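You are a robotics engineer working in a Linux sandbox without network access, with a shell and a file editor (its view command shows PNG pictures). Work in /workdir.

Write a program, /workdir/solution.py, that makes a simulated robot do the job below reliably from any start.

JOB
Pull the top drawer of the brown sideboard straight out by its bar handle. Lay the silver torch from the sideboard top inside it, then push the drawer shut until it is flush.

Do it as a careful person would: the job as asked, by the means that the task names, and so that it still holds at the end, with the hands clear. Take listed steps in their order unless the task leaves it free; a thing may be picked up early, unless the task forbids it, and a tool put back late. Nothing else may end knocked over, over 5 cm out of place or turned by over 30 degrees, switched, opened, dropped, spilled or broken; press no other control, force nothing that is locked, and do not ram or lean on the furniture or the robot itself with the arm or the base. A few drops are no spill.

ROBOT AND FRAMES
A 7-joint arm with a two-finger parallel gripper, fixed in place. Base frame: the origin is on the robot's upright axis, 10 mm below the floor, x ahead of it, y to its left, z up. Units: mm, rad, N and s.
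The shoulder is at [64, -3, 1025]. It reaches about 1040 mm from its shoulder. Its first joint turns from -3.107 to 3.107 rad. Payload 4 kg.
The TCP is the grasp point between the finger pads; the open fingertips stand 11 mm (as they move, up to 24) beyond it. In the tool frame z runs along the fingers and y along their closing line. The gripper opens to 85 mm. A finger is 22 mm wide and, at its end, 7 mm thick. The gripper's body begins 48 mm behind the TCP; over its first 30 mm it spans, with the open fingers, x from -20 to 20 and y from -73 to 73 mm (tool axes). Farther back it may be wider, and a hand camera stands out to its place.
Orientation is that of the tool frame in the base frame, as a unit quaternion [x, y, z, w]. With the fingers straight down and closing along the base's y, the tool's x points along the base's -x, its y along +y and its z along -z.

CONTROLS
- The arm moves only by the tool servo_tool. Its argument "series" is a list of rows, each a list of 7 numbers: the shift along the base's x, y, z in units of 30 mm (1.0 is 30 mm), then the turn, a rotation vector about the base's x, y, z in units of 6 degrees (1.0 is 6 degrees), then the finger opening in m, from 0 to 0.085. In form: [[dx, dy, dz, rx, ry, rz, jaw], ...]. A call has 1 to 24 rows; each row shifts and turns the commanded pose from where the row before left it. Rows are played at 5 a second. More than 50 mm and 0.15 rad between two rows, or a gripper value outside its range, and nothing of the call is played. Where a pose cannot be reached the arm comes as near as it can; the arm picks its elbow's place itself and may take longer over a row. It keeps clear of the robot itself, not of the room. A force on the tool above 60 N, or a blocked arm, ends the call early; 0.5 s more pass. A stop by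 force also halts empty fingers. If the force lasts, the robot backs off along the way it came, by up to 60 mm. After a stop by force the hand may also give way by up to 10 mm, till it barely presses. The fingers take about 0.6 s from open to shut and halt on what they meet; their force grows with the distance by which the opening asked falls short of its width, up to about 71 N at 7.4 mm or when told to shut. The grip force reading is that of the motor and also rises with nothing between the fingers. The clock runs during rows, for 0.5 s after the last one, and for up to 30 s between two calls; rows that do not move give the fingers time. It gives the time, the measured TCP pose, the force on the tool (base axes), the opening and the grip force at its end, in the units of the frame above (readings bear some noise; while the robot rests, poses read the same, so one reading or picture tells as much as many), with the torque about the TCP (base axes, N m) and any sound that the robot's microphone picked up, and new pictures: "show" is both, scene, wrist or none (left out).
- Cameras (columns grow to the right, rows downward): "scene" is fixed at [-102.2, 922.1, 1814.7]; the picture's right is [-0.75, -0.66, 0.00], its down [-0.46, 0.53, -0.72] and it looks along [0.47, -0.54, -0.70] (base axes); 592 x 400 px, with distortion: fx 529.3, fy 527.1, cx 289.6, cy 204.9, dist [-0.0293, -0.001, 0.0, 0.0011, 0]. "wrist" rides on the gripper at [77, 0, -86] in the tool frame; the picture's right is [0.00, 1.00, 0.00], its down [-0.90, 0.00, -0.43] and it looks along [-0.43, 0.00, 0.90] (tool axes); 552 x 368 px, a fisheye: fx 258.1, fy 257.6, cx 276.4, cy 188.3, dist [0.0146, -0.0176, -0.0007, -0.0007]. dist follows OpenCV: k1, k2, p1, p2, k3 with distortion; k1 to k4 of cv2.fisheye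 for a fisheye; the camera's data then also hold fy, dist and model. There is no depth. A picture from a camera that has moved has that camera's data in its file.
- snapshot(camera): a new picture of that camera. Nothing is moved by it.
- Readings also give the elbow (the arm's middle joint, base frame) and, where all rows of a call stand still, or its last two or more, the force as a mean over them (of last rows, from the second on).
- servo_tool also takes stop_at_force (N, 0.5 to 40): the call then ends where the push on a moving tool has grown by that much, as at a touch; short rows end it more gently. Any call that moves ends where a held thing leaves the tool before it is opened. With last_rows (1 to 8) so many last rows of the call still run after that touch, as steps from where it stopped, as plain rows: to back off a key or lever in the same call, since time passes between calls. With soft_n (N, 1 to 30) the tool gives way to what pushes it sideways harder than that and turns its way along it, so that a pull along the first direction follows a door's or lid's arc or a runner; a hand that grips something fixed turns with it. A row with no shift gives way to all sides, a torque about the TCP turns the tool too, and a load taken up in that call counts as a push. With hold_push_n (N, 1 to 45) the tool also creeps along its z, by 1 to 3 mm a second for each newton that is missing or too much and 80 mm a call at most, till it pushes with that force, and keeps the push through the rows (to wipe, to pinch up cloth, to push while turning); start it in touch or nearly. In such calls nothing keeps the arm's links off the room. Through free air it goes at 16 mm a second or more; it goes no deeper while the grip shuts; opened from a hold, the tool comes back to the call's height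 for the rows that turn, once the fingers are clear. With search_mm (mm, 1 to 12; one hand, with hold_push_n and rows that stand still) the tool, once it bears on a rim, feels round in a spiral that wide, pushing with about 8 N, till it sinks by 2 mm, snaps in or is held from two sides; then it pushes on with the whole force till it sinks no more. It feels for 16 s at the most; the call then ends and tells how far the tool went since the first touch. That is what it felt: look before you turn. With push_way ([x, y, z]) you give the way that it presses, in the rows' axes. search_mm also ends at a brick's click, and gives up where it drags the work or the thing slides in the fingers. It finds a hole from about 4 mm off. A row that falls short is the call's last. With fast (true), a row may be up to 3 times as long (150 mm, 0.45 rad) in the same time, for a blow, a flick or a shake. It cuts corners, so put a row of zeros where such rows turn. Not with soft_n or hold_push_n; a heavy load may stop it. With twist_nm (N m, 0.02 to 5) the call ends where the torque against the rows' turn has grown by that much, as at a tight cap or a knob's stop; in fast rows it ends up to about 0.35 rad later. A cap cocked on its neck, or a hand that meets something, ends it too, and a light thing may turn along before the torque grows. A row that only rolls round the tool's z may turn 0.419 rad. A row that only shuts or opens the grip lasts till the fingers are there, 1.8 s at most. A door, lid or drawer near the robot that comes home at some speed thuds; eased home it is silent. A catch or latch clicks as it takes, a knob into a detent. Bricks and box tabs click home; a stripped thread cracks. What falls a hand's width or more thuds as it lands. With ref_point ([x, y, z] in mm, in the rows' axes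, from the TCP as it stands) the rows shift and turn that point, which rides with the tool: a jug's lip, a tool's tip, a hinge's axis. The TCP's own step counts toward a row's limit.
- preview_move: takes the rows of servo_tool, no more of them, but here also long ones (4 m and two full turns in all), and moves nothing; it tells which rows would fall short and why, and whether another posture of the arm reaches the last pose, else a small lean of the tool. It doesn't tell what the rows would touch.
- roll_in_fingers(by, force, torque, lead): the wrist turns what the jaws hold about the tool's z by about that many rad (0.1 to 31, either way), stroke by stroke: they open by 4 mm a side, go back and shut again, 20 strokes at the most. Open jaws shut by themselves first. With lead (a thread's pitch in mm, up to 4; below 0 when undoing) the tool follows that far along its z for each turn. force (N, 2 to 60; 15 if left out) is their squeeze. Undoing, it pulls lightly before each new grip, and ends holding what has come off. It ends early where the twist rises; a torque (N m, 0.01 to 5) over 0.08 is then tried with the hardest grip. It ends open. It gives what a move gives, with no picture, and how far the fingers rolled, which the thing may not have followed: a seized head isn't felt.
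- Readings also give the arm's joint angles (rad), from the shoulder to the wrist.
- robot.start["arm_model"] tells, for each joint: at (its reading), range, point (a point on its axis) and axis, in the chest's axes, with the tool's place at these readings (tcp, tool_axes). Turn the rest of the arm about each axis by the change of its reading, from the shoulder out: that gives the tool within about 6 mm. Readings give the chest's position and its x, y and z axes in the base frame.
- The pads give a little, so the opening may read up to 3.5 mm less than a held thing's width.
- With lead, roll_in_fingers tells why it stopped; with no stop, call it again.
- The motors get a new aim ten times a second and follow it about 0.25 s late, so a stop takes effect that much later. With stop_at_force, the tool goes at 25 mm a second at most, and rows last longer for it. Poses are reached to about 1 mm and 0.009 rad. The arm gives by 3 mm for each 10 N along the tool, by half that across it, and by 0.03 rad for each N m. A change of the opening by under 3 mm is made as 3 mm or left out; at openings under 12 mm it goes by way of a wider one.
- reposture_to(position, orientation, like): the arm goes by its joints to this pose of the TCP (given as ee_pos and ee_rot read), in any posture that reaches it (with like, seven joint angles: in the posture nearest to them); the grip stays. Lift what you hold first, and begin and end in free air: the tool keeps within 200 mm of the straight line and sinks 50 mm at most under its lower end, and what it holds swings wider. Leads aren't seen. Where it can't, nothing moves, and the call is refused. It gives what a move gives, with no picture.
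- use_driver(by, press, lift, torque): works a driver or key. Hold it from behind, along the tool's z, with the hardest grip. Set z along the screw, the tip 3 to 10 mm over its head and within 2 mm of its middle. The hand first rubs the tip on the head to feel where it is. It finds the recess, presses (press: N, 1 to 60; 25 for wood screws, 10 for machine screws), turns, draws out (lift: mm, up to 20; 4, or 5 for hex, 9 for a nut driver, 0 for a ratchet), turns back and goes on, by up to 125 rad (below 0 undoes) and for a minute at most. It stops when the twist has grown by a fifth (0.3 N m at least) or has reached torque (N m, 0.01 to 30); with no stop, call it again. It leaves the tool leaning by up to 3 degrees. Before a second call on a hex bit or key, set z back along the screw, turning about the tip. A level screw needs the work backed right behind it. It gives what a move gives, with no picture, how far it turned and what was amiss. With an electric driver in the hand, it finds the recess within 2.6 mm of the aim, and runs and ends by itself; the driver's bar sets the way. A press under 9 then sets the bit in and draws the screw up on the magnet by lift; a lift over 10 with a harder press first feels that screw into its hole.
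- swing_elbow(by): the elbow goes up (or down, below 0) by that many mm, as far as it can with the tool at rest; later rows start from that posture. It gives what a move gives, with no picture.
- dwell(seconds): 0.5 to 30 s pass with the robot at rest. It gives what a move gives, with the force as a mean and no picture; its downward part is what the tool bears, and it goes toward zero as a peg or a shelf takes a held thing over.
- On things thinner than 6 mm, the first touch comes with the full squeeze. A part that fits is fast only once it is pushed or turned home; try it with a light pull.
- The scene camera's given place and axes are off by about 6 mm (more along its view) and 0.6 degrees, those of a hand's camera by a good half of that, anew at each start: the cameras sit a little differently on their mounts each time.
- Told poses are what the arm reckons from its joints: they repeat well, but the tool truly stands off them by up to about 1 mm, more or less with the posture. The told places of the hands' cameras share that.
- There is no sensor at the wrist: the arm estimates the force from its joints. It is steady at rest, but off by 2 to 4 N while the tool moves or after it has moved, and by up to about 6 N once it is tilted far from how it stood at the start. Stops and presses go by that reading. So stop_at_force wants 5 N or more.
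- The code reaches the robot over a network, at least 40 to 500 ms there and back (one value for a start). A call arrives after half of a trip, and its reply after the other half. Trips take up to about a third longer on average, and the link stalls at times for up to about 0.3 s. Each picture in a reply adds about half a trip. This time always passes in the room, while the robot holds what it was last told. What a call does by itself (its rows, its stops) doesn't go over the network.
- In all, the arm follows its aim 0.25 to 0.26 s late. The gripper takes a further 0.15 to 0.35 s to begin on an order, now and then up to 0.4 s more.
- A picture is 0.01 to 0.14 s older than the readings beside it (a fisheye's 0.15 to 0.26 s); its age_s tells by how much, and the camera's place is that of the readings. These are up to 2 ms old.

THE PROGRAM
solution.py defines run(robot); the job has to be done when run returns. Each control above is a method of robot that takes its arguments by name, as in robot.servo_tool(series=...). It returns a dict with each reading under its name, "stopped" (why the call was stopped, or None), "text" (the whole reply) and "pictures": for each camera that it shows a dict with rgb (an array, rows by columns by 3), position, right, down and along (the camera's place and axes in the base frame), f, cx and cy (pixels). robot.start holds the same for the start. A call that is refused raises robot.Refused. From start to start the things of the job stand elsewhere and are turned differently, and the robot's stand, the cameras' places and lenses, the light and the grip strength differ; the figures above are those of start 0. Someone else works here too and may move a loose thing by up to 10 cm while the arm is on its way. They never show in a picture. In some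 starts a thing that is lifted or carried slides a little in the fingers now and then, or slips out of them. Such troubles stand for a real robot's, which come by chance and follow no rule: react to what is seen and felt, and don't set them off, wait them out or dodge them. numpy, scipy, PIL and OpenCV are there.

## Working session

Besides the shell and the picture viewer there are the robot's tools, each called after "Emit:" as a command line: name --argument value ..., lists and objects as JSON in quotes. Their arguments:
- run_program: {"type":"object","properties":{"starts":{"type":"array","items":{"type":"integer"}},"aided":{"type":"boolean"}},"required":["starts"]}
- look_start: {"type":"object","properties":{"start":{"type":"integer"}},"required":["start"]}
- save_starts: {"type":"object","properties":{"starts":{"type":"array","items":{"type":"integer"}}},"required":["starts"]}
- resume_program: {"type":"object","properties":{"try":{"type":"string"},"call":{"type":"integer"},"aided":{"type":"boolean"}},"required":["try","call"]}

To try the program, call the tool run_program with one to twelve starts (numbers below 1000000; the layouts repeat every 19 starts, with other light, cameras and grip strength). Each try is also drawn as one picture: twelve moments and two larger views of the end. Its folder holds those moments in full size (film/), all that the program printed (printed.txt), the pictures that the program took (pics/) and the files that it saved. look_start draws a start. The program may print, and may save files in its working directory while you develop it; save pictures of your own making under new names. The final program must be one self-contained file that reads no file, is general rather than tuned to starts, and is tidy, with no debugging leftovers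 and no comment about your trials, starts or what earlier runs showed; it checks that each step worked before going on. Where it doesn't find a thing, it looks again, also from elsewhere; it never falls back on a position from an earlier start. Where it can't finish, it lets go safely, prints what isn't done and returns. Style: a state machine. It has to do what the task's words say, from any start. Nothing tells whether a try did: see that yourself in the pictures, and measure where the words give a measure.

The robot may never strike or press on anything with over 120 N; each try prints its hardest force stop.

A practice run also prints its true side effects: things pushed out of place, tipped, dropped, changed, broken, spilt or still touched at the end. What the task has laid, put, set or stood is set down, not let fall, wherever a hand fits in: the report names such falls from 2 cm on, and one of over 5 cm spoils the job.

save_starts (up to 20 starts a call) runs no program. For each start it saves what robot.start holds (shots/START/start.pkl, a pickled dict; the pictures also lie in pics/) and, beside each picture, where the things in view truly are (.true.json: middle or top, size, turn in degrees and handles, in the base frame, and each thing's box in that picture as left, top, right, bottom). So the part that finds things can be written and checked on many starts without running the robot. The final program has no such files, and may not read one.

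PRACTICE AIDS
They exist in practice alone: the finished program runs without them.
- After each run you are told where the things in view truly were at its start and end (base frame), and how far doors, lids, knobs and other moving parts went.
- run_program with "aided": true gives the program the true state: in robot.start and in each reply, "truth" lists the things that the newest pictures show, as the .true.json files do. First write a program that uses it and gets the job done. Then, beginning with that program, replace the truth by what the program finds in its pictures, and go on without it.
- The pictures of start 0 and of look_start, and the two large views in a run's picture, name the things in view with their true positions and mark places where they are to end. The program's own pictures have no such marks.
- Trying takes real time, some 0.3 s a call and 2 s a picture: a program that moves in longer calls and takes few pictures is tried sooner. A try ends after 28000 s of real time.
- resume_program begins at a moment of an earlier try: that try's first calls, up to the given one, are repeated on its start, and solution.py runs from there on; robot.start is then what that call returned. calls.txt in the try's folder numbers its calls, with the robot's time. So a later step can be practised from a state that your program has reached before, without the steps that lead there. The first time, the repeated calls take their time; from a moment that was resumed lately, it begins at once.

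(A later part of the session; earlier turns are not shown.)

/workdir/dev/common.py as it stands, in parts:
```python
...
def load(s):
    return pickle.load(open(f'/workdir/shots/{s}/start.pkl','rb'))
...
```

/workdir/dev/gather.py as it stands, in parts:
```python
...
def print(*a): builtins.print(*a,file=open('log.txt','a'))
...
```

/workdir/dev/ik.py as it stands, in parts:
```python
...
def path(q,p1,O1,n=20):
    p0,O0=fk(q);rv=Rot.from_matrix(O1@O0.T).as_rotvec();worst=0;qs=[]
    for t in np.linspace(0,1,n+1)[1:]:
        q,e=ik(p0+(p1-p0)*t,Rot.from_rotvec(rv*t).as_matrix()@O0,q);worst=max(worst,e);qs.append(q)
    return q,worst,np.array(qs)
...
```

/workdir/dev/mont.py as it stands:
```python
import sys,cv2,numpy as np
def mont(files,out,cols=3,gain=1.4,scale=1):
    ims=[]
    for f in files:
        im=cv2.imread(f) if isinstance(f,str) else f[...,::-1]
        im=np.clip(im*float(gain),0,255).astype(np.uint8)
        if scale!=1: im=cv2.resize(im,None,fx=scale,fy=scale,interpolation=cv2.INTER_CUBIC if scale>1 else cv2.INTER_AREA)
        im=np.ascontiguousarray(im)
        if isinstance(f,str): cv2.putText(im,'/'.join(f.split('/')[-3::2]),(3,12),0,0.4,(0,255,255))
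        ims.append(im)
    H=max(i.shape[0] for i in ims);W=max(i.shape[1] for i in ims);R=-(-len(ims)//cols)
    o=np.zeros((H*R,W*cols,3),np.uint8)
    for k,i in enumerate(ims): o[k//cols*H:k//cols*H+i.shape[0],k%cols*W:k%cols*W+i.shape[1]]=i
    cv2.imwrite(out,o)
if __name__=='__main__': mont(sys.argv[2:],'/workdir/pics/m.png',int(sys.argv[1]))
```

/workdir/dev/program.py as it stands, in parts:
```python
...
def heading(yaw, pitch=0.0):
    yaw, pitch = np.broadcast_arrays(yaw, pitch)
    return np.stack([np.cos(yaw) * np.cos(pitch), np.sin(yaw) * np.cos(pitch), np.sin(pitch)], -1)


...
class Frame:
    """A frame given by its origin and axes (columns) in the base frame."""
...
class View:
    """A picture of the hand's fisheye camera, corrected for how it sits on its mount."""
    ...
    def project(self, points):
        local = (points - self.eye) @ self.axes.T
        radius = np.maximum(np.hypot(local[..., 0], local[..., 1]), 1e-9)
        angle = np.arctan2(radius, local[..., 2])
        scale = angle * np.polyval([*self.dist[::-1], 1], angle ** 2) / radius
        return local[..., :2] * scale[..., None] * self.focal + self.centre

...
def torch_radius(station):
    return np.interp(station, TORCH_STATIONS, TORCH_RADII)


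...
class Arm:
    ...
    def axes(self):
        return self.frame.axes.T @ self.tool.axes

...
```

```bash
cd /workdir/runs && cut -c1-260 007_start0/log.txt; echo; sed -n '/STATE grasp/,$p' 007_start13/log.txt | cut -c1-260 | head -70
```

```text
STATE find_drawer
  1 1.4s servo 4 {} [ 329.3  -23.5 1100.3] F [ 1. -0.  2.] gap 85.2 0.0 j7 -2.313  
  2 8.2s repos 0 {} [279.3 480.3 999.7] F [-1. -2.  0.] gap 85.2 0.1 j7 -0.251  
  3 9.1s servo 1 {'show': 'wrist'} [279.7 480.  999.8] F [-0. -2.  0.] gap 85.2 0.1 j7 -0.251  
STATE measure_bar
  4 12.8s servo 14 {} [-199.6   -0.1  170.5] F [-3. -1.  1.] gap 85.2 0.0 j7 -2.091  
  5 13.7s servo 1 {'show': 'wrist'} [-199.6   -0.1  170.9] F [-3. -1.  1.] gap 85.2 0.0 j7 -2.089  
  6 17.3s servo 14 {} [-220.6   -1.6  129.3] F [-3. -1.  0.] gap 85.2 0.0 j7 -1.145  
  7 18.2s servo 1 {'show': 'wrist'} [-220.6   -1.2  129.5] F [-4. -0. -0.] gap 85.2 0.0 j7 -1.145  
  8 19.9s servo 4 {} [-130.4  -29.7   19.7] F [-5. -1. -1.] gap 85.2 0.0 j7 -1.56  
  9 20.8s servo 1 {'show': 'wrist'} [-130.1  -29.7   20.1] F [-5.  0. -1.] gap 85.2 0.1 j7 -1.56  
  10 22.2s servo 3 {} [-75.3  -0.   44.9] F [-5.  0. -1.] gap 85.2 0.1 j7 -1.257  
  11 23.1s servo 1 {'show': 'wrist'} [-75.1  -0.1  44.8] F [-5.  0. -1.] gap 85.2 0.1 j7 -1.26  
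    > calibrate (array([-0.19, -3.31, -0.38]), array([ 0.31, -0.05,  0.06]), array([618.59, 445.6 , 670.34, 618.61, 445.39, 435.61]), np.float64(-1.7450830058061833)) 0.4s
STATE pull_drawer
  12 25.2s servo 2 {} [-39.3  -0.4  22.2] F [-5. -2.  0.] gap 40.4 0.0 j7 -1.196  
  13 27.8s servo 5 {'stop_at_force': 10} [-1.6  0.6  1.7] F [-4. -0. -0.] gap 40.4 0.2 j7 -1.147  
  14 29.1s servo 1 {'soft_n': 4} [-1.9  0.7  1.5] F [-3. -1.  0.] gap 11.6 70.6 j7 -1.145  
  15 30.9s servo 6 {'soft_n': 8} [-28.4   0.8   1.3] F [ 4.  0. -1.] gap 11.6 70.8 j7 -1.161  
  16 36.2s servo 23 {'soft_n': 8} [-297.5    1.4    1.6] F [ 2. -1. -1.] gap 11.6 70.7 j7 -1.26  
  17 37.5s servo 1 {} [-300.5    1.5    1.5] F [-2.  1. -0.] gap 40.0 0.0 j7 -1.264  
  18 38.6s servo 2 {} [-352.9    2.6   31.9] F [-3.  0. -1.] gap 40.0 0.1 j7 -1.225  
  19 39.7s servo 1 {} [-355.1    0.2   34.7] F [-4.  1. -1.] gap 40.0 0.0 j7 -1.25  
  20 40.7s servo 1 {'show': 'wrist'} [-355.1    0.6   35. ] F [-4.  1. -1.] gap 40.0 0.2 j7 -1.25  
    > drawer_opening 294.3570437084129 0.0s
  21 42.9s servo 6 {} [-354.3   -1.   254.9] F [-1. -1. -0.] gap 40.0 0.0 j7 -0.654  
STATE look_inside
  22 46.4s servo 14 {} [-164.    81.9  288.7] F [-1. -1.  0.] gap 85.2 0.0 j7 -1.22  
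  23 47.3s servo 1 {} [-163.    79.2  290.7] F [-1.  0. -1.] gap 85.2 0.0 j7 -1.229  
  24 48.2s servo 1 {'show': 'wrist'} [-163.    79.2  290.7] F [-1.  1. -1.] gap 85.2 0.1 j7 -1.229  
  25 50.0s servo 4 {} [-163.6  -80.2  289.9] F [-1.  0.  0.] gap 85.2 0.0 j7 -1.201  
  26 50.9s servo 1 {'show': 'wrist'} [-163.6  -80.3  289.2] F [-1.  0.  0.] gap 85.2 0.1 j7 -1.201  
STATE find_torch
  27 53.7s servo 6 {} [ -24.4 -218.9  375.1] F [-1. -1. -1.] gap 85.2 0.0 j7 -0.836  
  28 55.3s servo 1 {'show': 'wrist'} [ -23.6 -219.9  376.1] F [-1. -1. -1.] gap 85.2 0.0 j7 -0.833  
  29 57.9s servo 8 {} [ -23.8 -500.1  375.1] F [-2. -0.  0.] gap 85.2 0.0 j7 0.281  
  30 58.8s servo 1 {'show': 'wrist'} [ -23.7 -499.9  375.2] F [-2. -1.  0.] gap 85.2 0.0 j7 0.276  
    > fit_torch (array([ 213.21, -342.21,  157.36,    6.21,    0.04]), 0.92) 0.1s
    > fit_torch (array([ 265.72, -346.47,  159.39,    2.98,    0.03]), 0.67) 0.1s
    > fit_torch (array([ 176.59, -339.2 ,  156.2 ,    6.2 ,    0.05]), 0.5) 0.1s
    > locate_torch 0.92 0.6s
  31 61.3s servo 6 {} [ 146.4 -341.9  378.6] F [-2. -2.  0.] gap 85.2 0.0 j7 -0.161  
  32 62.2s servo 1 {'show': 'wrist'} [ 146.  -342.3  378.8] F [-1. -1.  0.] gap 85.2 0.1 j7 -0.159  
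    > fit_torch (array([ 210.62, -341.06,  156.48,    6.2 ,    0.03]), 0.98) 0.0s
STATE grasp_torch
    > plan_grasp (1, array([ 8., 12.]), 0) 0.9s
  33 64.7s servo 3 {} [ 175.6 -359.   319.1] F [1. 0. 1.] gap 52.4 0.0 j7 -0.161  
  34 65.6s servo 1 {} [ 173.5 -362.3  315.4] F [ 0.  0. -0.] gap 52.4 0.0 j7 -0.155  
  35 66.5s servo 1 {'show': 'wrist'} [ 173.5 -362.2  314.5] F [ 1.  0. -0.] gap 52.4 0.1 j7 -0.155  
    > fit_torch (array([ 210.62, -340.9 ,  154.84,    6.2 ,    0.03]), 0.97) 0.0s
  36 68.3s servo 5 {} [ 193.3 -350.4  232.8] F [ 0. -0. -0.] gap 52.4 0.0 j7 -0.143  
  37 69.2s servo 1 {'show': 'wrist'} [ 193.3 -350.7  232.6] F [ 1. -0. -1.] gap 52.4 0.1 j7 -0.143  
    > fit_torch (array([ 210.2 , -340.36,  154.04,    6.2 ,    0.03]), 0.95) 0.0s
  38 72.9s servo 14 {'stop_at_force': 10} [ 207.2 -341.6  167.4] F [0. 1. 2.] gap 52.4 0.0 j7 -0.155  
  39 73.8s servo 1 {'show': 'wrist'} [ 207.3 -341.7  167.8] F [0. 1. 2.] gap 52.4 0.1 j7 -0.154  
    > fit_torch (array([ 208.69, -341.84,  152.66,    6.22,    0.02]), 0.85) 0.0s
  40 75.9s servo 1 {} [ 207.2 -341.7  167.9] F [-0.  0.  2.] gap 29.2 69.8 j7 -0.154  
  41 78.8s servo 11 {} [ 174.3 -359.6  312.8] F [-0.  2. -3.] gap 29.2 69.9 j7 -0.164  
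  42 79.7s servo 1 {'show': 'wrist'} [ 174.3 -359.5  312.8] F [-0.  2. -2.] gap 29.2 69.6 j7 -0.164  
    > fit_torch (array([ 3.67, -0.96, 13.85, -0.01,  0.2 ]), 0.76) 0.0s
STATE carry_torch
    > plan_laying (array([-118.22,   56.21,  -54.85]), array([0.88, 0.41, 0.24]), array([ 0.22,  0.1 , -0.97]), 21.5) 1.3s
  43 83.0s servo 5 {} [  69.9 -359.   309.6] F [ 1. -0. -2.] gap 29.2 69.6 j7 -0.12  
  44 85.7s servo 10 {} [  60.9 -130.5  310.2] F [ 0. -2. -3.] gap 29.2 69.6 j7 -0.054  
  45 88.6s servo 11 {} [-119.7   56.4  310.2] F [ 1. -1. -1.] gap 29.2 69.8 j7 -0.492  
STATE lay_torch
  46 89.5s servo 1 {'show': 'wrist'} [-119.8   56.3  310. ] F [ 1. -1. -0.] gap 29.2 69.6 j7 -0.49  
    > fit_torch (array([ 6.71, -0.41, 13.27, -0.01,  0.26]), 0.77) 0.0s
    > plan_laying (array([-120.62,   46.68,  -56.76]), array([0.78, 0.55, 0.3 ]), array([ 0.25,  0.17, -0.95]), 18.0) 1.5s
  47 92.3s servo 2 {} [-119.9   46.6  309.9] F [-0.  0. -1.] gap 29.2 69.9 j7 -0.321  
  48 94.2s servo 5 {} [-121.6   46.5  228.2] F [ 1. -0. -1.] gap 29.2 69.8 j7 -0.344  
  49 95.1s servo 1 {'show': 'wrist'} [-121.3   46.6  228.9] F [ 2. -0. -1.] gap 29.2 69.6 j7 -0.349  
    > fit_torch (array([ 7.2 , -0.69, 13.23, -0.01,  0.28]), 0.81) 0.0s
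    > plan_laying (array([-121.04,   46.06,  -57.21]), array([0.77, 0.54, 0.32]), array([ 0.27,  0.19, -0.95]), 17.5) 1.5s
  50 97.6s servo 1 {} [-120.6   45.3  229.2] F [ 0.  1. -2.] gap 29.2 69.4 j7 -0.349  
  51 100.5s servo 11 {} [-120.4   47.1   12.4] F [-1. -1. -2.] gap 29.2 70.1 j7 -0.414  
  52 101.4s servo 1 {'show': 'wrist'} [-120.6   46.7   12.2] F [-1. -0. -2.] gap 29.2 69.4 j7 -0.414  
    > fit_torch (array([ 4.2 , -0.84, 17.19,  0.01,  0.14]), 0.72) 0.0s
    > plan_laying (array([-118.65,   56.11,  -51.3 ]), array([0.89, 0.42, 0.19]), array([ 0.17,  0.08, -0.98]), 23.8) 1.7s
  53 104.7s servo 4 {} [-118.8   56.1  -16.3] F [ 0. -0. -1.] gap 29.2 68.0 j7 -0.515  
  54 108.9s servo 20 {'stop_at_force': 12} [-117.1   59.9  -55.6] F [0. 1. 1.] gap 29.2 68.5 j7 -0.536 stopped in row 18: the force on the tool changed by as much as was asked; the commanded pose now lies on the r 
  55 110.2s servo 1 {} [-117.    59.8  -55.6] F [0. 1. 2.] gap 42.0 0.0 j7 -0.536  
  56 111.4s servo 3 {} [-117.4   59.1  -25.9] F [-1. -1. -0.] gap 42.0 0.0 j7 -0.532  
  57 114.1s servo 10 {} [-117.    58.5  259.7] F [-0.  0. -0.] gap 42.0 0.1 j7 -0.49  
STATE check_drawer
  58 115.9s servo 5 {} [-163.1   81.2  290. ] F [-0. -1. -0.] gap 85.2 0.0 j7 -1.133  
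  59 116.8s servo 1 {'show': 'wrist'} [-163.1   81.3  290.1] F [-1. -1. -0.] gap 85.2 0.1 j7 -1.129  
  60 119.3s servo 5 {} [-163.1  -79.5  289.4] F [-2.  0. -0.] gap 85.2 0.0 j7 -1.075  
  61 120.2s servo 1 {'show': 'wrist'} [-163.1  -79.4  289.3] F [-2.  0. -0.] gap 85.2 0.1 j7 -1.075  
    > fit_torch (array([-112.23,   56.65,  -68.93,    0.4 ,    0.05]), 0.93) 0.1s
    > fit_torch (array([-67.2 ,  73.53, -68.44,   3.45,   0.05]), 0.63) 0.1s
    > fit_torch (array([-139.35,   44.62,  -67.43,    0.41,    0.05]), 0.48) 0.1s
    > locate_torch 0.93 0.3s
  62 124.1s servo 14 {} [-354.9    0.1  255.8] F [-1. -2. -1.] gap 40.4 0.1 j7 -0.564  
  63 126.1s servo 6 {} [-354.6    0.5   34.9] F [-5. -1.  0.] gap 40.4 0.0 j7 -1.204  
  64 127.1s servo 1 {'show': 'wrist'} [-354.6    0.6   35.4] F [-5. -1.  0.] gap 40.4 0.0 j7 -1.204  
    > drawer_opening 294.3307410165431 0.0s
STATE push_drawer
  65 128.2s servo 1 {} [-333.5   -0.3   21.9] F [-3. -2. -0.] gap 40.4 0.1 j7 -1.23  
  66 130.7s servo 5 {'stop_at_force': 10} [-295.7   -0.1    0.9] F [-4. -1. -1.] gap 40.4 0.1 j7 -1.253  
  67 132.2s servo 1 {'soft_n': 4} [-296.    -0.1    0.6] F [-5.  0. -0.] gap 11.2 70.7 j7 -1.257  
  68 137.4s servo 23 {'soft_n': 8} [-28.5  -1.4   0.6] F [-8.  1. -2.] gap 11.6 71.0 j7 -1.351  
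  69 140.9s servo 23 {'stop_at_force': 18} [-0.3 -1.4 -0. ] F [-7.  0. -2.] gap 11.2 70.2 j7 -1.33 stopped in row 14: the force on the tool changed by as much as was asked; the commanded pose now lies on the r ['heard: click']
  70 142.4s servo 1 {} [-0.3 -1.2  1.2] F [-5. -0. -2.] gap 40.0 0.0 j7 -1.321  
  71 143.5s servo 2 {} [-52.3  -3.   30.9] F [-3. -0. -2.] gap 40.0 0.0 j7 -1.363  
  72 144.4s servo 1 {} [-61.2   0.1  34.7] F [-1. -1. -2.] gap 40.0 0.0 j7 -1.183  
  73 145.4s servo 1 {'show': 'wrist'} [-61.    0.2  34.6] F [-2. -1. -2.] gap 40.0 0.0 j7 -1.183  
    > drawer_opening 0.33944658083388957 0.0s
  74 147.2s servo 5 {} [-200.1   -0.9  149.4] F [-3. -0. -1.] gap 40.0 0.1 j7 -1.014  

STATE grasp_torch
    > plan_grasp (1, array([  8., -24.]), 0) 0.7s
  32 70.0s servo 17 {} [ 185.9 -533.8  307.9] F [ 0. -1.  0.] gap 52.4 0.0 j7 -1.504  
  33 71.0s servo 1 {'show': 'wrist'} [ 185.8 -533.7  307.6] F [ 0. -1. -0.] gap 52.4 0.2 j7 -1.503  
    > fit_torch (array([ 226.38, -474.91,  155.48,    4.4 ,    0.05]), 0.96) 0.0s
  34 72.9s servo 5 {} [ 206.4 -503.   229.6] F [ 1. -2. -1.] gap 52.4 0.0 j7 -1.456  
  35 73.8s servo 1 {'show': 'wrist'} [ 206.  -503.5  229.6] F [ 1. -2. -1.] gap 52.4 0.1 j7 -1.456  
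    > fit_torch (array([ 227.54, -473.21,  155.66,    4.39,    0.05]), 0.92) 0.0s
  36 77.5s servo 14 {'stop_at_force': 10} [ 223.4 -478.8  171.3] F [ 1. -2.  1.] gap 52.4 0.0 j7 -1.463  
  37 78.5s servo 1 {'show': 'wrist'} [ 223.2 -479.3  170.9] F [ 1. -2.  1.] gap 52.4 0.1 j7 -1.463  
    > fit_torch (array([ 218.79, -469.42,  155.88,    4.49,    0.06]), 0.66) 0.0s
  38 80.2s servo 1 {} [ 223.4 -479.3  171.5] F [ 1. -1.  1.] gap 29.7 81.1 j7 -1.466  
  39 82.9s servo 10 {} [ 185.5 -531.7  306.4] F [-0. -1. -3.] gap 29.7 80.9 j7 -1.506  
  40 83.9s servo 1 {'show': 'wrist'} [ 186.  -531.2  306.6] F [-1. -2. -3.] gap 29.7 80.4 j7 -1.508  
    > fit_torch (array([-7.62, -0.9 , 18.06,  0.01, -0.48]), 0.78) 0.0s
STATE carry_torch
    > plan_laying (array([-138.97,   87.14,  -54.27]), array([ 0.79, -0.44, -0.42]), array([-0.37,  0.21, -0.91]), 10.7) 0.9s
  41 86.8s servo 5 {} [  69.8 -530.7  310.9] F [-0. -1. -2.] gap 29.7 80.9 j7 -1.265  
  42 90.7s servo 17 {} [  61.4 -213.1  307.9] F [ 0.  0. -3.] gap 29.7 81.0 j7 -1.157  
  43 91.7s servo 4 {} [  59.7 -209.4  307.9] F [ 0. -0. -2.] gap 29.7 81.2 j7 -1.15  
  44 98.4s servo 15 {} [-140.1   86.6  309.1] F [-1. -0. -3.] gap 29.2 81.1 j7 -1.436  
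STATE lay_torch
  45 99.5s servo 1 {'show': 'wrist'} [-140.1   86.6  309.3] F [-1. -0. -3.] gap 29.2 80.8 j7 -1.436  
    > fit_torch (array([-20.68,  -0.44,  18.13,  -0.  ,  -1.01]), 0.81) 0.0s
    > plan_laying (array([-165.76,  -70.93,  -73.92]), array([ 0.28,  0.5 , -0.82]), array([-0.4 , -0.71, -0.57]), -2.9) 0.9s
  46 101.4s servo 14 {} [-140.1   86.6  309.2] F [-1. -0. -3.] gap 29.2 80.8 j7 -1.436  
  47 102.4s servo 14 {} [-141.3   83.6  309. ] F [ 1. -0. -3.] gap 29.2 80.7 j7 -1.433  
  48 103.4s servo 14 {} [-143.    80.5  306.6] F [ 1. -0. -2.] gap 29.2 80.9 j7 -1.4  
  49 104.3s servo 14 {} [-143.8   77.7  304.9] F [ 0.  1. -3.] gap 29.2 81.0 j7 -1.377  
  50 105.3s servo 1 {'show': 'wrist'} [-143.9   77.8  305. ] F [ 0.  1. -3.] gap 29.2 80.7 j7 -1.379  
    > fit_torch (array([-20.81,   0.05,  19.19,  -0.01,  -1.07]), 0.83) 0.0s
    > plan_laying (array([  8.82,  78.3 , -75.24]), array([ 0.52, -0.05, -0.86]), array([-0.85,  0.09, -0.52]), -8.4) 0.9s
  51 107.2s servo 8 {} [-143.3   77.2  305.4] F [-0.  0. -2.] gap 29.2 81.0 j7 -1.374  
  52 108.2s servo 8 {} [-142.5   76.9  304.4] F [-0.  1. -2.] gap 29.2 80.7 j7 -1.372  
  53 109.2s servo 18 {} [-140.4   76.2  298.7] F [-0.  0. -2.] gap 29.2 81.3 j7 -1.356  
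  54 110.1s servo 17 {} [-138.7   75.2  294.3] F [ 0. -0. -3.] gap 29.2 80.7 j7 -1.368  
  55 111.1s servo 1 {'show': 'wrist'} [-138.7   75.1  292.9] F [ 0. -0. -3.] gap 29.2 80.5 j7 -1.368  
    > fit_torch (array([-19.9 ,  -0.26,  18.99,  -0.01,  -1.08]), 0.84) 0.0s
    > plan_laying (array([  8.14,  78.23, -74.63]), array([ 0.51, -0.05, -0.86]), array([-0.85,  0.08, -0.52]), -8.9) 0.8s
  56 113.6s servo 24 {} [-132.    72.7  269.1] F [-0.  1. -1.] gap 29.2 80.4 j7 -1.316  
  57 115.1s servo 13 {} [-127.4   70.4  252.3] F [ 1. -0. -3.] gap 29.2 81.0 j7 -1.288  
  58 116.0s servo 24 {} [-127.1   70.1  246.7] F [ 1. -1. -2.] gap 29.2 80.5 j7 -1.302  
  59 117.0s servo 9 {} [-125.    69.6  242.6] F [ 1.  1. -3.] gap 29.2 81.0 j7 -1.262  
  60 122.7s servo 24 {'stop_at_force': 12} [-124.7   69.1  170.2] F [-0. -1. -3.] gap 29.2 80.6 j7 -1.34  
  61 128.2s servo 24 {'stop_at_force': 12} [-125.2   69.2   98.3] F [ 0. -0. -3.] gap 29.2 80.8 j7 -1.312  
  62 133.7s servo 24 {'stop_at_force': 12} [-124.9   68.9   26.6] F [ 1. -1. -3.] gap 29.2 81.0 j7 -1.253  
  63 139.2s servo 24 {'stop_at_force': 12} [-123.4   71.1  -41.9] F [-1. -1.  3.] gap 28.9 80.6 j7 -1.148  
  64 141.4s servo 19 {'stop_at_force': 12} [-123.2   71.9  -49.7] F [ 2. -1. -2.] gap 28.9 81.4 j7 -1.115 stopped in row 6: the force on the tool changed by as much as was asked; the commanded pose now lies on the ro 
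  65 143.7s servo 17 {'stop_at_force': 22} [-119.5   76.   -52.1] F [-0. -2.  1.] gap 28.9 80.6 j7 -1.079 stopped in row 8: the force on the tool changed by as much as was asked; the commanded pose now lies on the ro 
  66 147.8s servo 19 {} [-120.5   74.4  243.6] F [ 0.  0. -3.] gap 28.4 80.7 j7 -1.262  
STATE lay_torch
  67 148.8s servo 1 {'show': 'wrist'} [-120.4   74.5  243.1] F [ 0.  0. -3.] gap 28.4 80.9 j7 -1.262  
    > fit_torch (array([-22.34,  -1.32,  19.74,   0.01,  -0.98]), 0.83) 0.0s
    > plan_laying (array([-161.52,  -49.81,  -73.61]), array([ 0.34,  0.49, -0.8 ]), array([-0.46, -0.66, -0.59]), -3.4) 0.9s
  68 150.8s servo 12 {} [-122.5   72.5  242.9] F [ 0.  0. -3.] gap 28.4 80.3 j7 -1.262  
  69 151.8s servo 12 {} [-124.1   69.4  242.5] F [ 0.  0. -3.] gap 28.4 81.3 j7 -1.251  
  70 153.1s servo 12 {} [-126.1   66.2  241.9] F [ 2.  0. -3.] gap 28.4 80.6 j7 -1.241  
  71 154.3s servo 12 {} [-127.6   64.   240.6] F [ 2. -0. -2.] gap 28.4 80.7 j7 -1.225  
  72 155.3s servo 1 {'show': 'wrist'} [-127.6   64.   240.5] F [ 2. -0. -2.] gap 28.4 80.7 j7 -1.225  
    > fit_torch (array([-23.36,  -1.8 ,  20.72,   0.01,  -0.99]), 0.84) 0.0s
    > plan_laying (array([-162.18,  -61.67,  -74.14]), array([ 0.3 ,  0.51, -0.81]), array([-0.41, -0.7 , -0.59]), -2.5) 0.9s
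  73 157.3s servo 12 {} [-128.6   61.8  240.8] F [ 1. -1. -2.] gap 28.4 80.3 j7 -1.216  
  74 158.3s servo 12 {} [-129.6   59.9  240.4] F [ 1.  0. -2.] gap 28.4 80.7 j7 -1.216  
  75 159.2s servo 14 {} [-131.1   58.2  237.1] F [ 0.  1. -2.] gap 28.4 80.4 j7 -1.161  
  76 160.2s servo 14 {} [-131.8   55.8  233.6] F [-0. -0. -3.] gap 28.4 80.3 j7 -1.147  
  77 161.2s servo 1 {'show': 'wrist'} [-131.8   55.8  233.9] F [ 0. -0. -3.] gap 28.4 80.5 j7 -1.147  
    > fit_torch (array([-23.97,  -1.23,  21.48,   0.01,  -0.99]), 0.84) 0.0s
    > plan_laying (array([-156.78,  -66.55,  -74.09]), array([ 0.27,  0.52, -0.81]), array([-0.37, -0.72, -0.59]), -3.6) 0.9s
  78 168.9s servo 24 {} [-134.1   49.1  213.9] F [ 1. -1. -2.] gap 28.4 80.9 j7 -1.058  
  79 169.9s servo 7 {} [-135.    47.   210.6] F [ 1.  0. -2.] gap 28.4 80.6 j7 -1.045  
```

View /workdir/runs/007_start13/film.png

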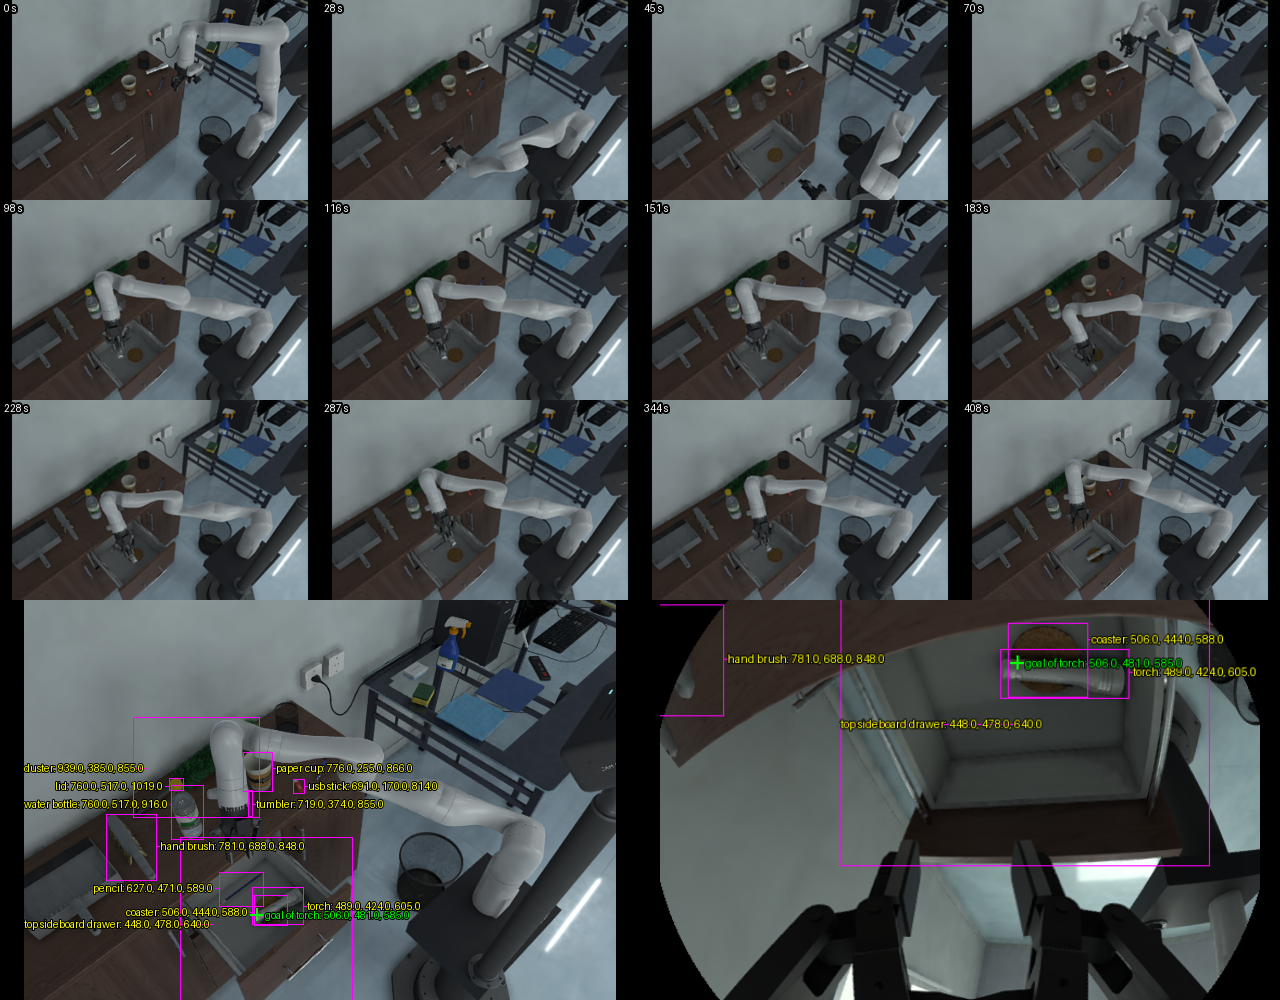

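```bash
cd /workdir/dev && cat > ov.py <<'E'
import sys,pickle,cv2,numpy as np,program as p
from mont import mont
from scipy.spatial.transform import Rotation as Rot
def rec(d): return pickle.load(open(f'/workdir/runs/{d}/rec.pkl','rb'))
def T(r): return p.Frame(r['ee_pos'],Rot.from_quat(r['ee_rot']).as_matrix())
def F(r): return p.Frame(r['origin'],r['axes'])
def view(r,tool=False): return p.View(r['pictures']['wrist'],r['mount'],T(r) if tool else F(r))
def draw(im,w,pose,col):
    a=p.heading(*pose[3:]);side=np.cross(a,pose[:3]-w.eye);d=np.linalg.norm(side);side/=d;s=np.linspace(-60,107,40)[:,None];r=p.torch_radius(s);r=r*np.sqrt(1+(r/d)**2)
    for sg in(-1,1):
        for q in w.project(pose[:3]+s*a+sg*r*side): cv2.circle(im,tuple(int(round(x)) for x in q),1,col,-1)
if __name__=='__main__':
    ims=[]
    for spec in sys.argv[2:]:
        d,tags=spec.split(':');R=rec(d)
        for i,r in enumerate(R):
            if r['tag'] in tags.split(',') or r['state'] in tags.split(','):
                im=r['pictures']['wrist']['rgb'].copy();n=R[min(i+1,len(R)-1)]
                if r['finger_gap']<35 and n['held'] is not None: draw(im,view(r,True),n['held'],(0,180,0))
                elif r['state'] in('grasp_torch',) : draw(im,view(r),n['torch'],(180,0,0))
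                cv2.putText(im,d+' '+r['tag']+' '+r['state'],(3,12),0,0.45,(255,255,0));ims.append(im)
    mont(ims,'/workdir/pics/m.png',int(sys.argv[1]),scale=min(1,3.3/int(sys.argv[1])))
E
python3 ov.py 4 007_start13:33,35,37,40,45,50,55,67 007_start0:39,42,46,52; tail -12 ../runs/007_start13/log.txt | cut -c1-260; ls ../runs/007_start13 ../runs/007_start13/film; python3 - <<'E'
import sys;sys.path.insert(0,'/workdir/dev')
from ov import *
for r in rec('007_start13'):
    if r['tag'] in '37,40,45,50,55'.split(','): print(r['tag'],r['ee_pos'],(F(r).axes.T@T(r).axes).T.round(2).tolist())
E
```

```text
  179 374.6s servo 11 {} [-70.6  22.6 271.2] F [ 1. -0. -2.] gap 28.4 81.3 j7 -1.018  
  180 376.1s servo 24 {} [-70.2  22.6 261.3] F [ 1. -0. -3.] gap 28.4 80.4 j7 -1.051  
  181 377.4s servo 9 {} [-69.2  22.5 250.6] F [ 0.  0. -3.] gap 28.4 81.1 j7 -1.0  
  182 382.9s servo 24 {'stop_at_force': 12} [-70.9  24.  183.7] F [-5. -1.  6.] gap 28.4 81.3 j7 -1.148  
  183 384.5s servo 24 {'stop_at_force': 12} [-72.2  25.2 181.1] F [-2. -1. -0.] gap 28.4 80.4 j7 -1.166 stopped in row 4: the force on the tool changed by as much as was asked; the commanded pose now lies on the ro 
  184 390.0s servo 24 {'stop_at_force': 22} [-71.3  25.4 110.2] F [-1. -0.  3.] gap 28.4 81.0 j7 -1.154  
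  185 392.7s servo 24 {'stop_at_force': 22} [-66.5  27.2 101.4] F [ 2.  1. -0.] gap 28.4 80.7 j7 -1.243 stopped in row 10: the force on the tool changed by as much as was asked; the commanded pose now lies on the r 
  186 395.6s servo 11 {} [-67.3  28.1 310.4] F [ 0. -0. -2.] gap 28.4 80.4 j7 -1.061  
  187 401.2s servo 24 {'stop_at_force': 14} [-66.4  27.9 213.8] F [ 1. -1. -1.] gap 28.4 80.3 j7 -1.243  
  188 404.6s servo 24 {'stop_at_force': 14} [-66.7  30.3 179.4] F [ 1. -0. -2.] gap 28.4 80.9 j7 -1.288 stopped in row 13: the force on the tool changed by as much as was asked; the commanded pose now lies on the r 
  189 406.0s servo 1 {} [-66.5  30.2 179.6] F [-0.  1.  0.] gap 42.4 0.0 j7 -1.29  ['heard: thud']
  190 407.9s servo 6 {} [-40.    5.7 261.8] F [ 0. -1. -1.] gap 42.4 0.1 j7 -1.136  
../runs/007_start13:
calls.txt
film
film.png
log.txt
pics
printed.txt
rec.pkl
solution.py

../runs/007_start13/film:
00_0s.png
01_28s.png
02_45s.png
03_70s.png
04_98s.png
05_116s.png
06_151s.png
07_183s.png
08_228s.png
09_287s.png
10_344s.png
11_408s.png
37 [821.0, 21.1, 840.3] [[-0.23, -0.88, -0.4], [-0.94, 0.31, -0.14], [0.25, 0.35, -0.9]]
40 [787.1, -33.0, 976.0] [[-0.24, -0.88, -0.4], [-0.94, 0.32, -0.14], [0.25, 0.35, -0.91]]
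45 [423.1, 563.2, 978.7] [[0.79, -0.44, -0.43], [-0.49, -0.87, -0.01], [-0.37, 0.21, -0.9]]
50 [419.9, 554.2, 974.4] [[0.81, -0.39, -0.44], [-0.44, -0.9, 0.0], [-0.39, 0.19, -0.9]]
55 [425.2, 551.8, 962.3] [[0.8, -0.37, -0.46], [-0.43, -0.91, -0.01], [-0.42, 0.2, -0.89]]
```

View /workdir/pics/m.png

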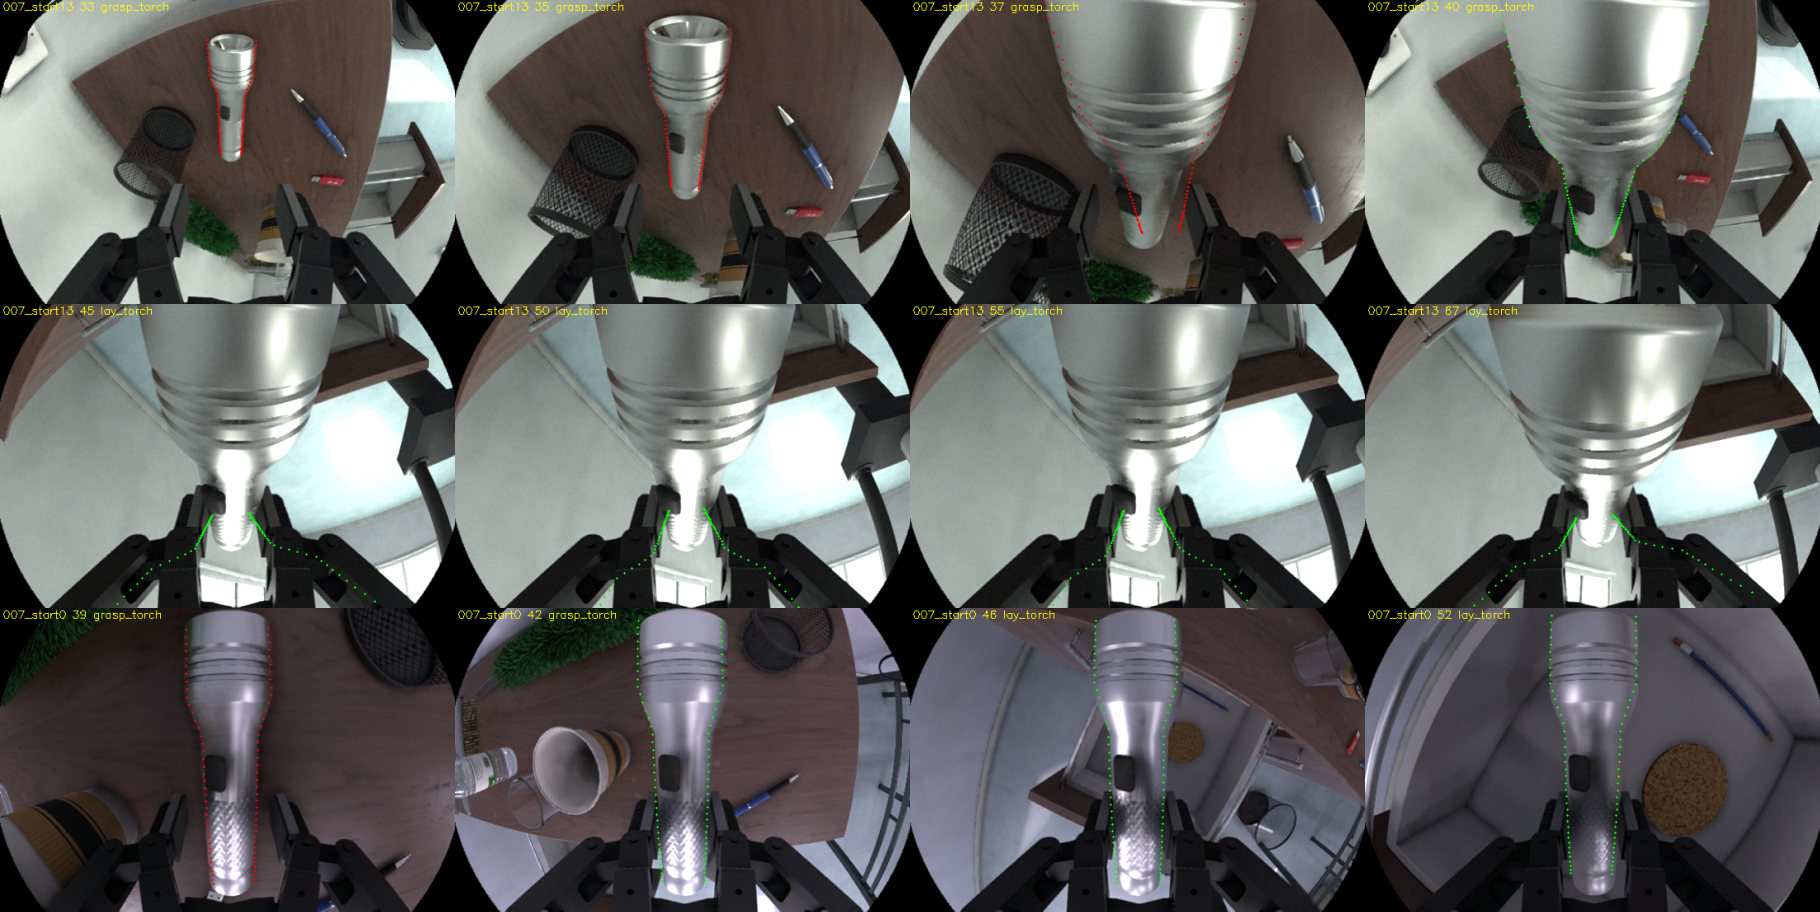

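```bash
cd /workdir && cat > solution.py <<'E'
def run(robot):
    rows=[[0.8,0.8,0,0,0,0,0.0]]*12
    p=robot.preview_move(series=rows);print({k:v for k,v in p.items()})
    r=robot.servo_tool(series=rows);print({k:v for k,v in r.items() if k!='pictures'})
    r=robot.servo_tool(series=[[-1,-1,0,0,0,0,0.0]]);print(r['ee_pos'])
E
sed -n '/STATE grasp/,/STATE check/p' runs/007_start1/log.txt | cut -c1-200
```

```text
STATE grasp_torch
    > plan_grasp (1, array([20., -6.]), 0) 0.8s
  32 60.3s servo 15 {} [ 207.1 -418.9  315. ] F [-2.  2. -1.] gap 52.5 0.0 j7 -1.703  
  33 61.1s servo 1 {'show': 'wrist'} [ 206.9 -418.6  315. ] F [-2.  2. -1.] gap 52.5 0.1 j7 -1.702  
    > fit_torch (array([ 265.93, -409.56,  154.82,    4.54,    0.04]), 0.94) 0.0s
  34 62.8s servo 5 {} [ 236.4 -412.5  233.4] F [-0.  3. -2.] gap 52.5 0.0 j7 -1.714  
  35 63.5s servo 1 {'show': 'wrist'} [ 236.1 -412.7  233.3] F [-1.  3. -2.] gap 52.5 0.0 j7 -1.714  
    > fit_torch (array([ 265.29, -408.49,  153.65,    4.54,    0.04]), 0.96) 0.0s
  36 67.0s servo 14 {'stop_at_force': 10} [ 258.8 -410.1  171.2] F [-1. -0.  0.] gap 52.5 0.0 j7 -1.728  
  37 67.8s servo 1 {'show': 'wrist'} [ 258.9 -410.1  171.2] F [-0. -0.  0.] gap 52.5 0.0 j7 -1.728  
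    > fit_torch (array([ 264.04, -405.31,  152.45,    4.55,    0.04]), 0.94) 0.0s
  38 69.2s servo 1 {} [ 259.3 -410.   171.5] F [1. 0. 1.] gap 28.5 35.8 j7 -1.726  
  39 72.0s servo 10 {} [ 206.2 -417.   310.5] F [ 1.  2. -6.] gap 28.5 35.6 j7 -1.709  
  40 72.9s servo 1 {'show': 'wrist'} [ 205.9 -417.2  310.9] F [ 0.  1. -7.] gap 28.5 35.5 j7 -1.709  
    > fit_torch (array([-2.73,  3.67, 18.36, -0.03, -0.1 ]), 0.76) 0.0s
STATE carry_torch
    > plan_laying (array([-122.  ,   57.74,  -49.22]), array([ 0.94,  0.35, -0.06]), array([-0.05, -0.02, -1.  ]), 30.4) 0.8s
  41 76.5s servo 6 {} [  70.5 -417.   311.9] F [-2.  1. -6.] gap 28.5 35.7 j7 -1.658  
  42 81.3s servo 18 {} [  58.9 -170.2  309.1] F [-2.  2. -8.] gap 28.5 35.9 j7 -0.419  
  43 82.4s servo 3 {} [  58.5 -169.4  308.7] F [-1.  3. -6.] gap 28.5 35.8 j7 -0.405  
  44 85.3s servo 12 {} [-64.1 -17.7 309.6] F [-1.  3. -5.] gap 28.5 36.0 j7 -0.508  
  45 86.3s servo 4 {} [-73.4  -7.4 309.1] F [-0.  1. -6.] gap 28.5 35.7 j7 -0.517  
STATE lay_torch
  46 87.1s servo 1 {'show': 'wrist'} [-73.4  -7.5 308.8] F [-0.  1. -6.] gap 28.5 36.0 j7 -0.515  
    > fit_torch (array([ 1.66,  4.12, 18.01, -0.03, -0.09]), 0.69) 0.0s
    > plan_laying (array([-126.13,   56.75,  -49.33]), array([ 0.96,  0.27, -0.05]), array([-0.05, -0.01, -1.  ]), 30.7) 1.6s
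  47 90.3s servo 5 {} [-85.    4.8 308.1] F [-1.  2. -7.] gap 28.5 35.5 j7 -0.539  
  48 91.3s servo 4 {} [-93.2  12.9 307.9] F [-0.  3. -6.] gap 28.5 36.2 j7 -0.553  
  49 93.2s servo 5 {} [-126.1   56.6  235.6] F [-1.  2. -6.] gap 28.5 35.5 j7 -0.616  
  50 93.9s servo 1 {'show': 'wrist'} [-125.8   56.9  236.5] F [-1.  2. -6.] gap 28.5 36.1 j7 -0.616  
    > fit_torch (array([-0.95,  3.83, 18.59, -0.03, -0.06]), 0.74) 0.0s
    > plan_laying (array([-124.11,   57.02,  -48.83]), array([ 0.96,  0.27, -0.01]), array([-0.01, -0.  , -1.  ]), 31.0) 1.5s
  51 96.5s servo 1 {} [-124.    57.3  235.8] F [ 1.  2. -7.] gap 28.5 35.6 j7 -0.611  
  52 100.0s servo 11 {} [-124.8   57.5   20.4] F [-1.  2. -7.] gap 28.5 35.2 j7 -0.599  
  53 100.8s servo 1 {'show': 'wrist'} [-124.9   57.1   21.1] F [-1.  1. -6.] gap 28.5 35.8 j7 -0.599  
    > fit_torch (array([-1.96,  4.22, 20.77, -0.05, -0.1 ]), 0.68) 0.0s
    > plan_laying (array([-130.41,   51.1 ,  -46.75]), array([ 0.9 ,  0.44, -0.05]), array([-0.04, -0.02, -1.  ]), 30.5) 1.5s
  54 104.0s servo 4 {} [-130.2   51.3  -11.5] F [ 0.  3. -6.] gap 28.5 36.1 j7 -0.428  
  55 108.1s servo 21 {'stop_at_force': 12} [-130.8   50.5  -51.5] F [ 0.  3. -4.] gap 28.5 35.7 j7 -0.429 stopped in row 18: the force on the tool changed by as much as was asked; the commanded pose n
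  56 109.2s servo 1 {} [-129.6   51.7  -51.1] F [-0.  2. -0.] gap 41.9 0.0 j7 -0.431  
  57 110.4s servo 3 {} [-130.5   51.2  -21.2] F [-1.  2. -2.] gap 41.9 0.0 j7 -0.429  
  58 113.0s servo 10 {} [-129.7   51.2  259.4] F [-3.  2. -2.] gap 41.9 0.1 j7 -0.452  
STATE check_drawer
```

Emit:
resume_program --try "007_start13" --call 41

```text
start 13: the program ran to its end; ended at 92 s after 3 calls; force stops 0; side effects: torch is still touched; picture: runs/008_start13/film.png
truly, at the start (base frame, mm): top sideboard drawer middle [740.0, 495.0, 640.0], slid to 0.0 (shut 0.0, open 308.0); torch middle [817.0, 2.0, 832.0], turned -105.0 degrees; usb stick middle [691.0, 170.0, 814.0], turned -17.0 degrees; pen middle [708.0, 51.0, 814.0], turned -57.0 degrees; paper cup middle [776.0, 255.0, 866.0], turned -87.0 degrees; tumbler middle [719.0, 374.0, 855.0], turned -87.0 degrees
truly, at the end (base frame, mm): top sideboard drawer middle [448.0, 478.0, 640.0], slid to 292.0 (shut 0.0, open 308.0); torch middle [796.0, 71.0, 970.0], turned -106.0 degrees; top sideboard drawer inside top [506.0, 481.0, 585.0], turned -87.0 degrees; pen pot middle [920.0, 33.0, 858.0], turned -87.0 degrees; pen middle [708.0, 51.0, 814.0], turned -57.0 degrees; paper cup middle [776.0, 255.0, 866.0], turned -87.0 degrees; usb stick middle [691.0, 170.0, 814.0], turned -17.0 degrees; tumbler middle [719.0, 374.0, 855.0], turned -87.0 degrees; duster middle [939.0, 385.0, 855.0], turned -85.0 degrees; lid middle [760.0, 517.0, 1019.0], turned -87.0 degrees; water bottle middle [760.0, 517.0, 916.0], turned -87.0 degrees
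truly, parts that move: top sideboard drawer slides from 0 (shut) to 308 (open) mm: 0 at the start, 0 to 292 on the way, 292 at the end; middle sideboard drawer slides from 0 (shut) to 308 (open) mm: 0 at the start, 0 to 0 on the way, 0 at the end
{'stopped': None, 'text': 'would fall short: row 7, 8, 9, 10, 11, 12 (row 7: joint 4 at its end (1 is at the shoulder); short by 13.0 mm and 0.0 rad; no clear posture reaches the last pose from here)', 'would fall short': 'row 7, 8, 9, 10, 11, 12 (row 7: joint 4 at its end (1 is at the shoulder); short by 13.0 mm and 0.0 rad; no clear posture reaches the last pose from here)', 'pictures': {}}
{'stopped': None, 'text': "time_s: 90.4\nee_pos: [829.8, 119.7, 978.7]\nee_rot: [-0.603, 0.766, 0.073, 0.21]\nft_force: [0.4, -0.1, -1.6]\ntorque: [0.07, 0.18, 0.05]\nfinger_gap: 29.7\ngrip_force: 80.5\njoint angles: [0.019, 1.225, 0.494, 0.04, -0.862, 1.623, -1.874]\nelbow: [456.9, 1.0, 1164.8]\nout of reach, approached as far as the arm can: row 7 (row 7: joint 4 at its end (1 is at the shoulder); short by 13.0 mm and 0.0 rad)\njoints allow a turn about the tool's z of: [1.222, -4.887]\nchest position: [0.1, -0.1, 1024.9]\nchest axes: [[1.0, 0.0, -0.0001], [0.0, 1.0, 0.0], [0.0001, 0.0, 1.0]]", 'time_s': 90.4, 'ee_pos': [829.8, 119.7, 978.7], 'ee_rot': [-0.603, 0.766, 0.073, 0.21], 'ft_force': [0.4, -0.1, -1.6], 'torque': [0.07, 0.18, 0.05], 'finger_gap': 29.7, 'grip_force': 80.5, 'joint angles': [0.019, 1.225, 0.494, 0.04, -0.862, 1.623, -1.874], 'elbow': [456.9, 1.0, 1164.8], 'out of reach, approached as far as the arm can': 'row 7 (row 7: joint 4 at its end (1 is at the shoulder); short by 13.0 mm and 0.0 rad)', "joints allow a turn about the tool's z of": [1.222, -4.887], 'chest position': [0.1, -0.1, 1024.9], 'chest axes': [[1.0, 0.0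, -0.0001], [0.0, 1.0, 0.0], [0.0001, 0.0, 1.0]]}
[798.9, 90.4, 979.2]
```

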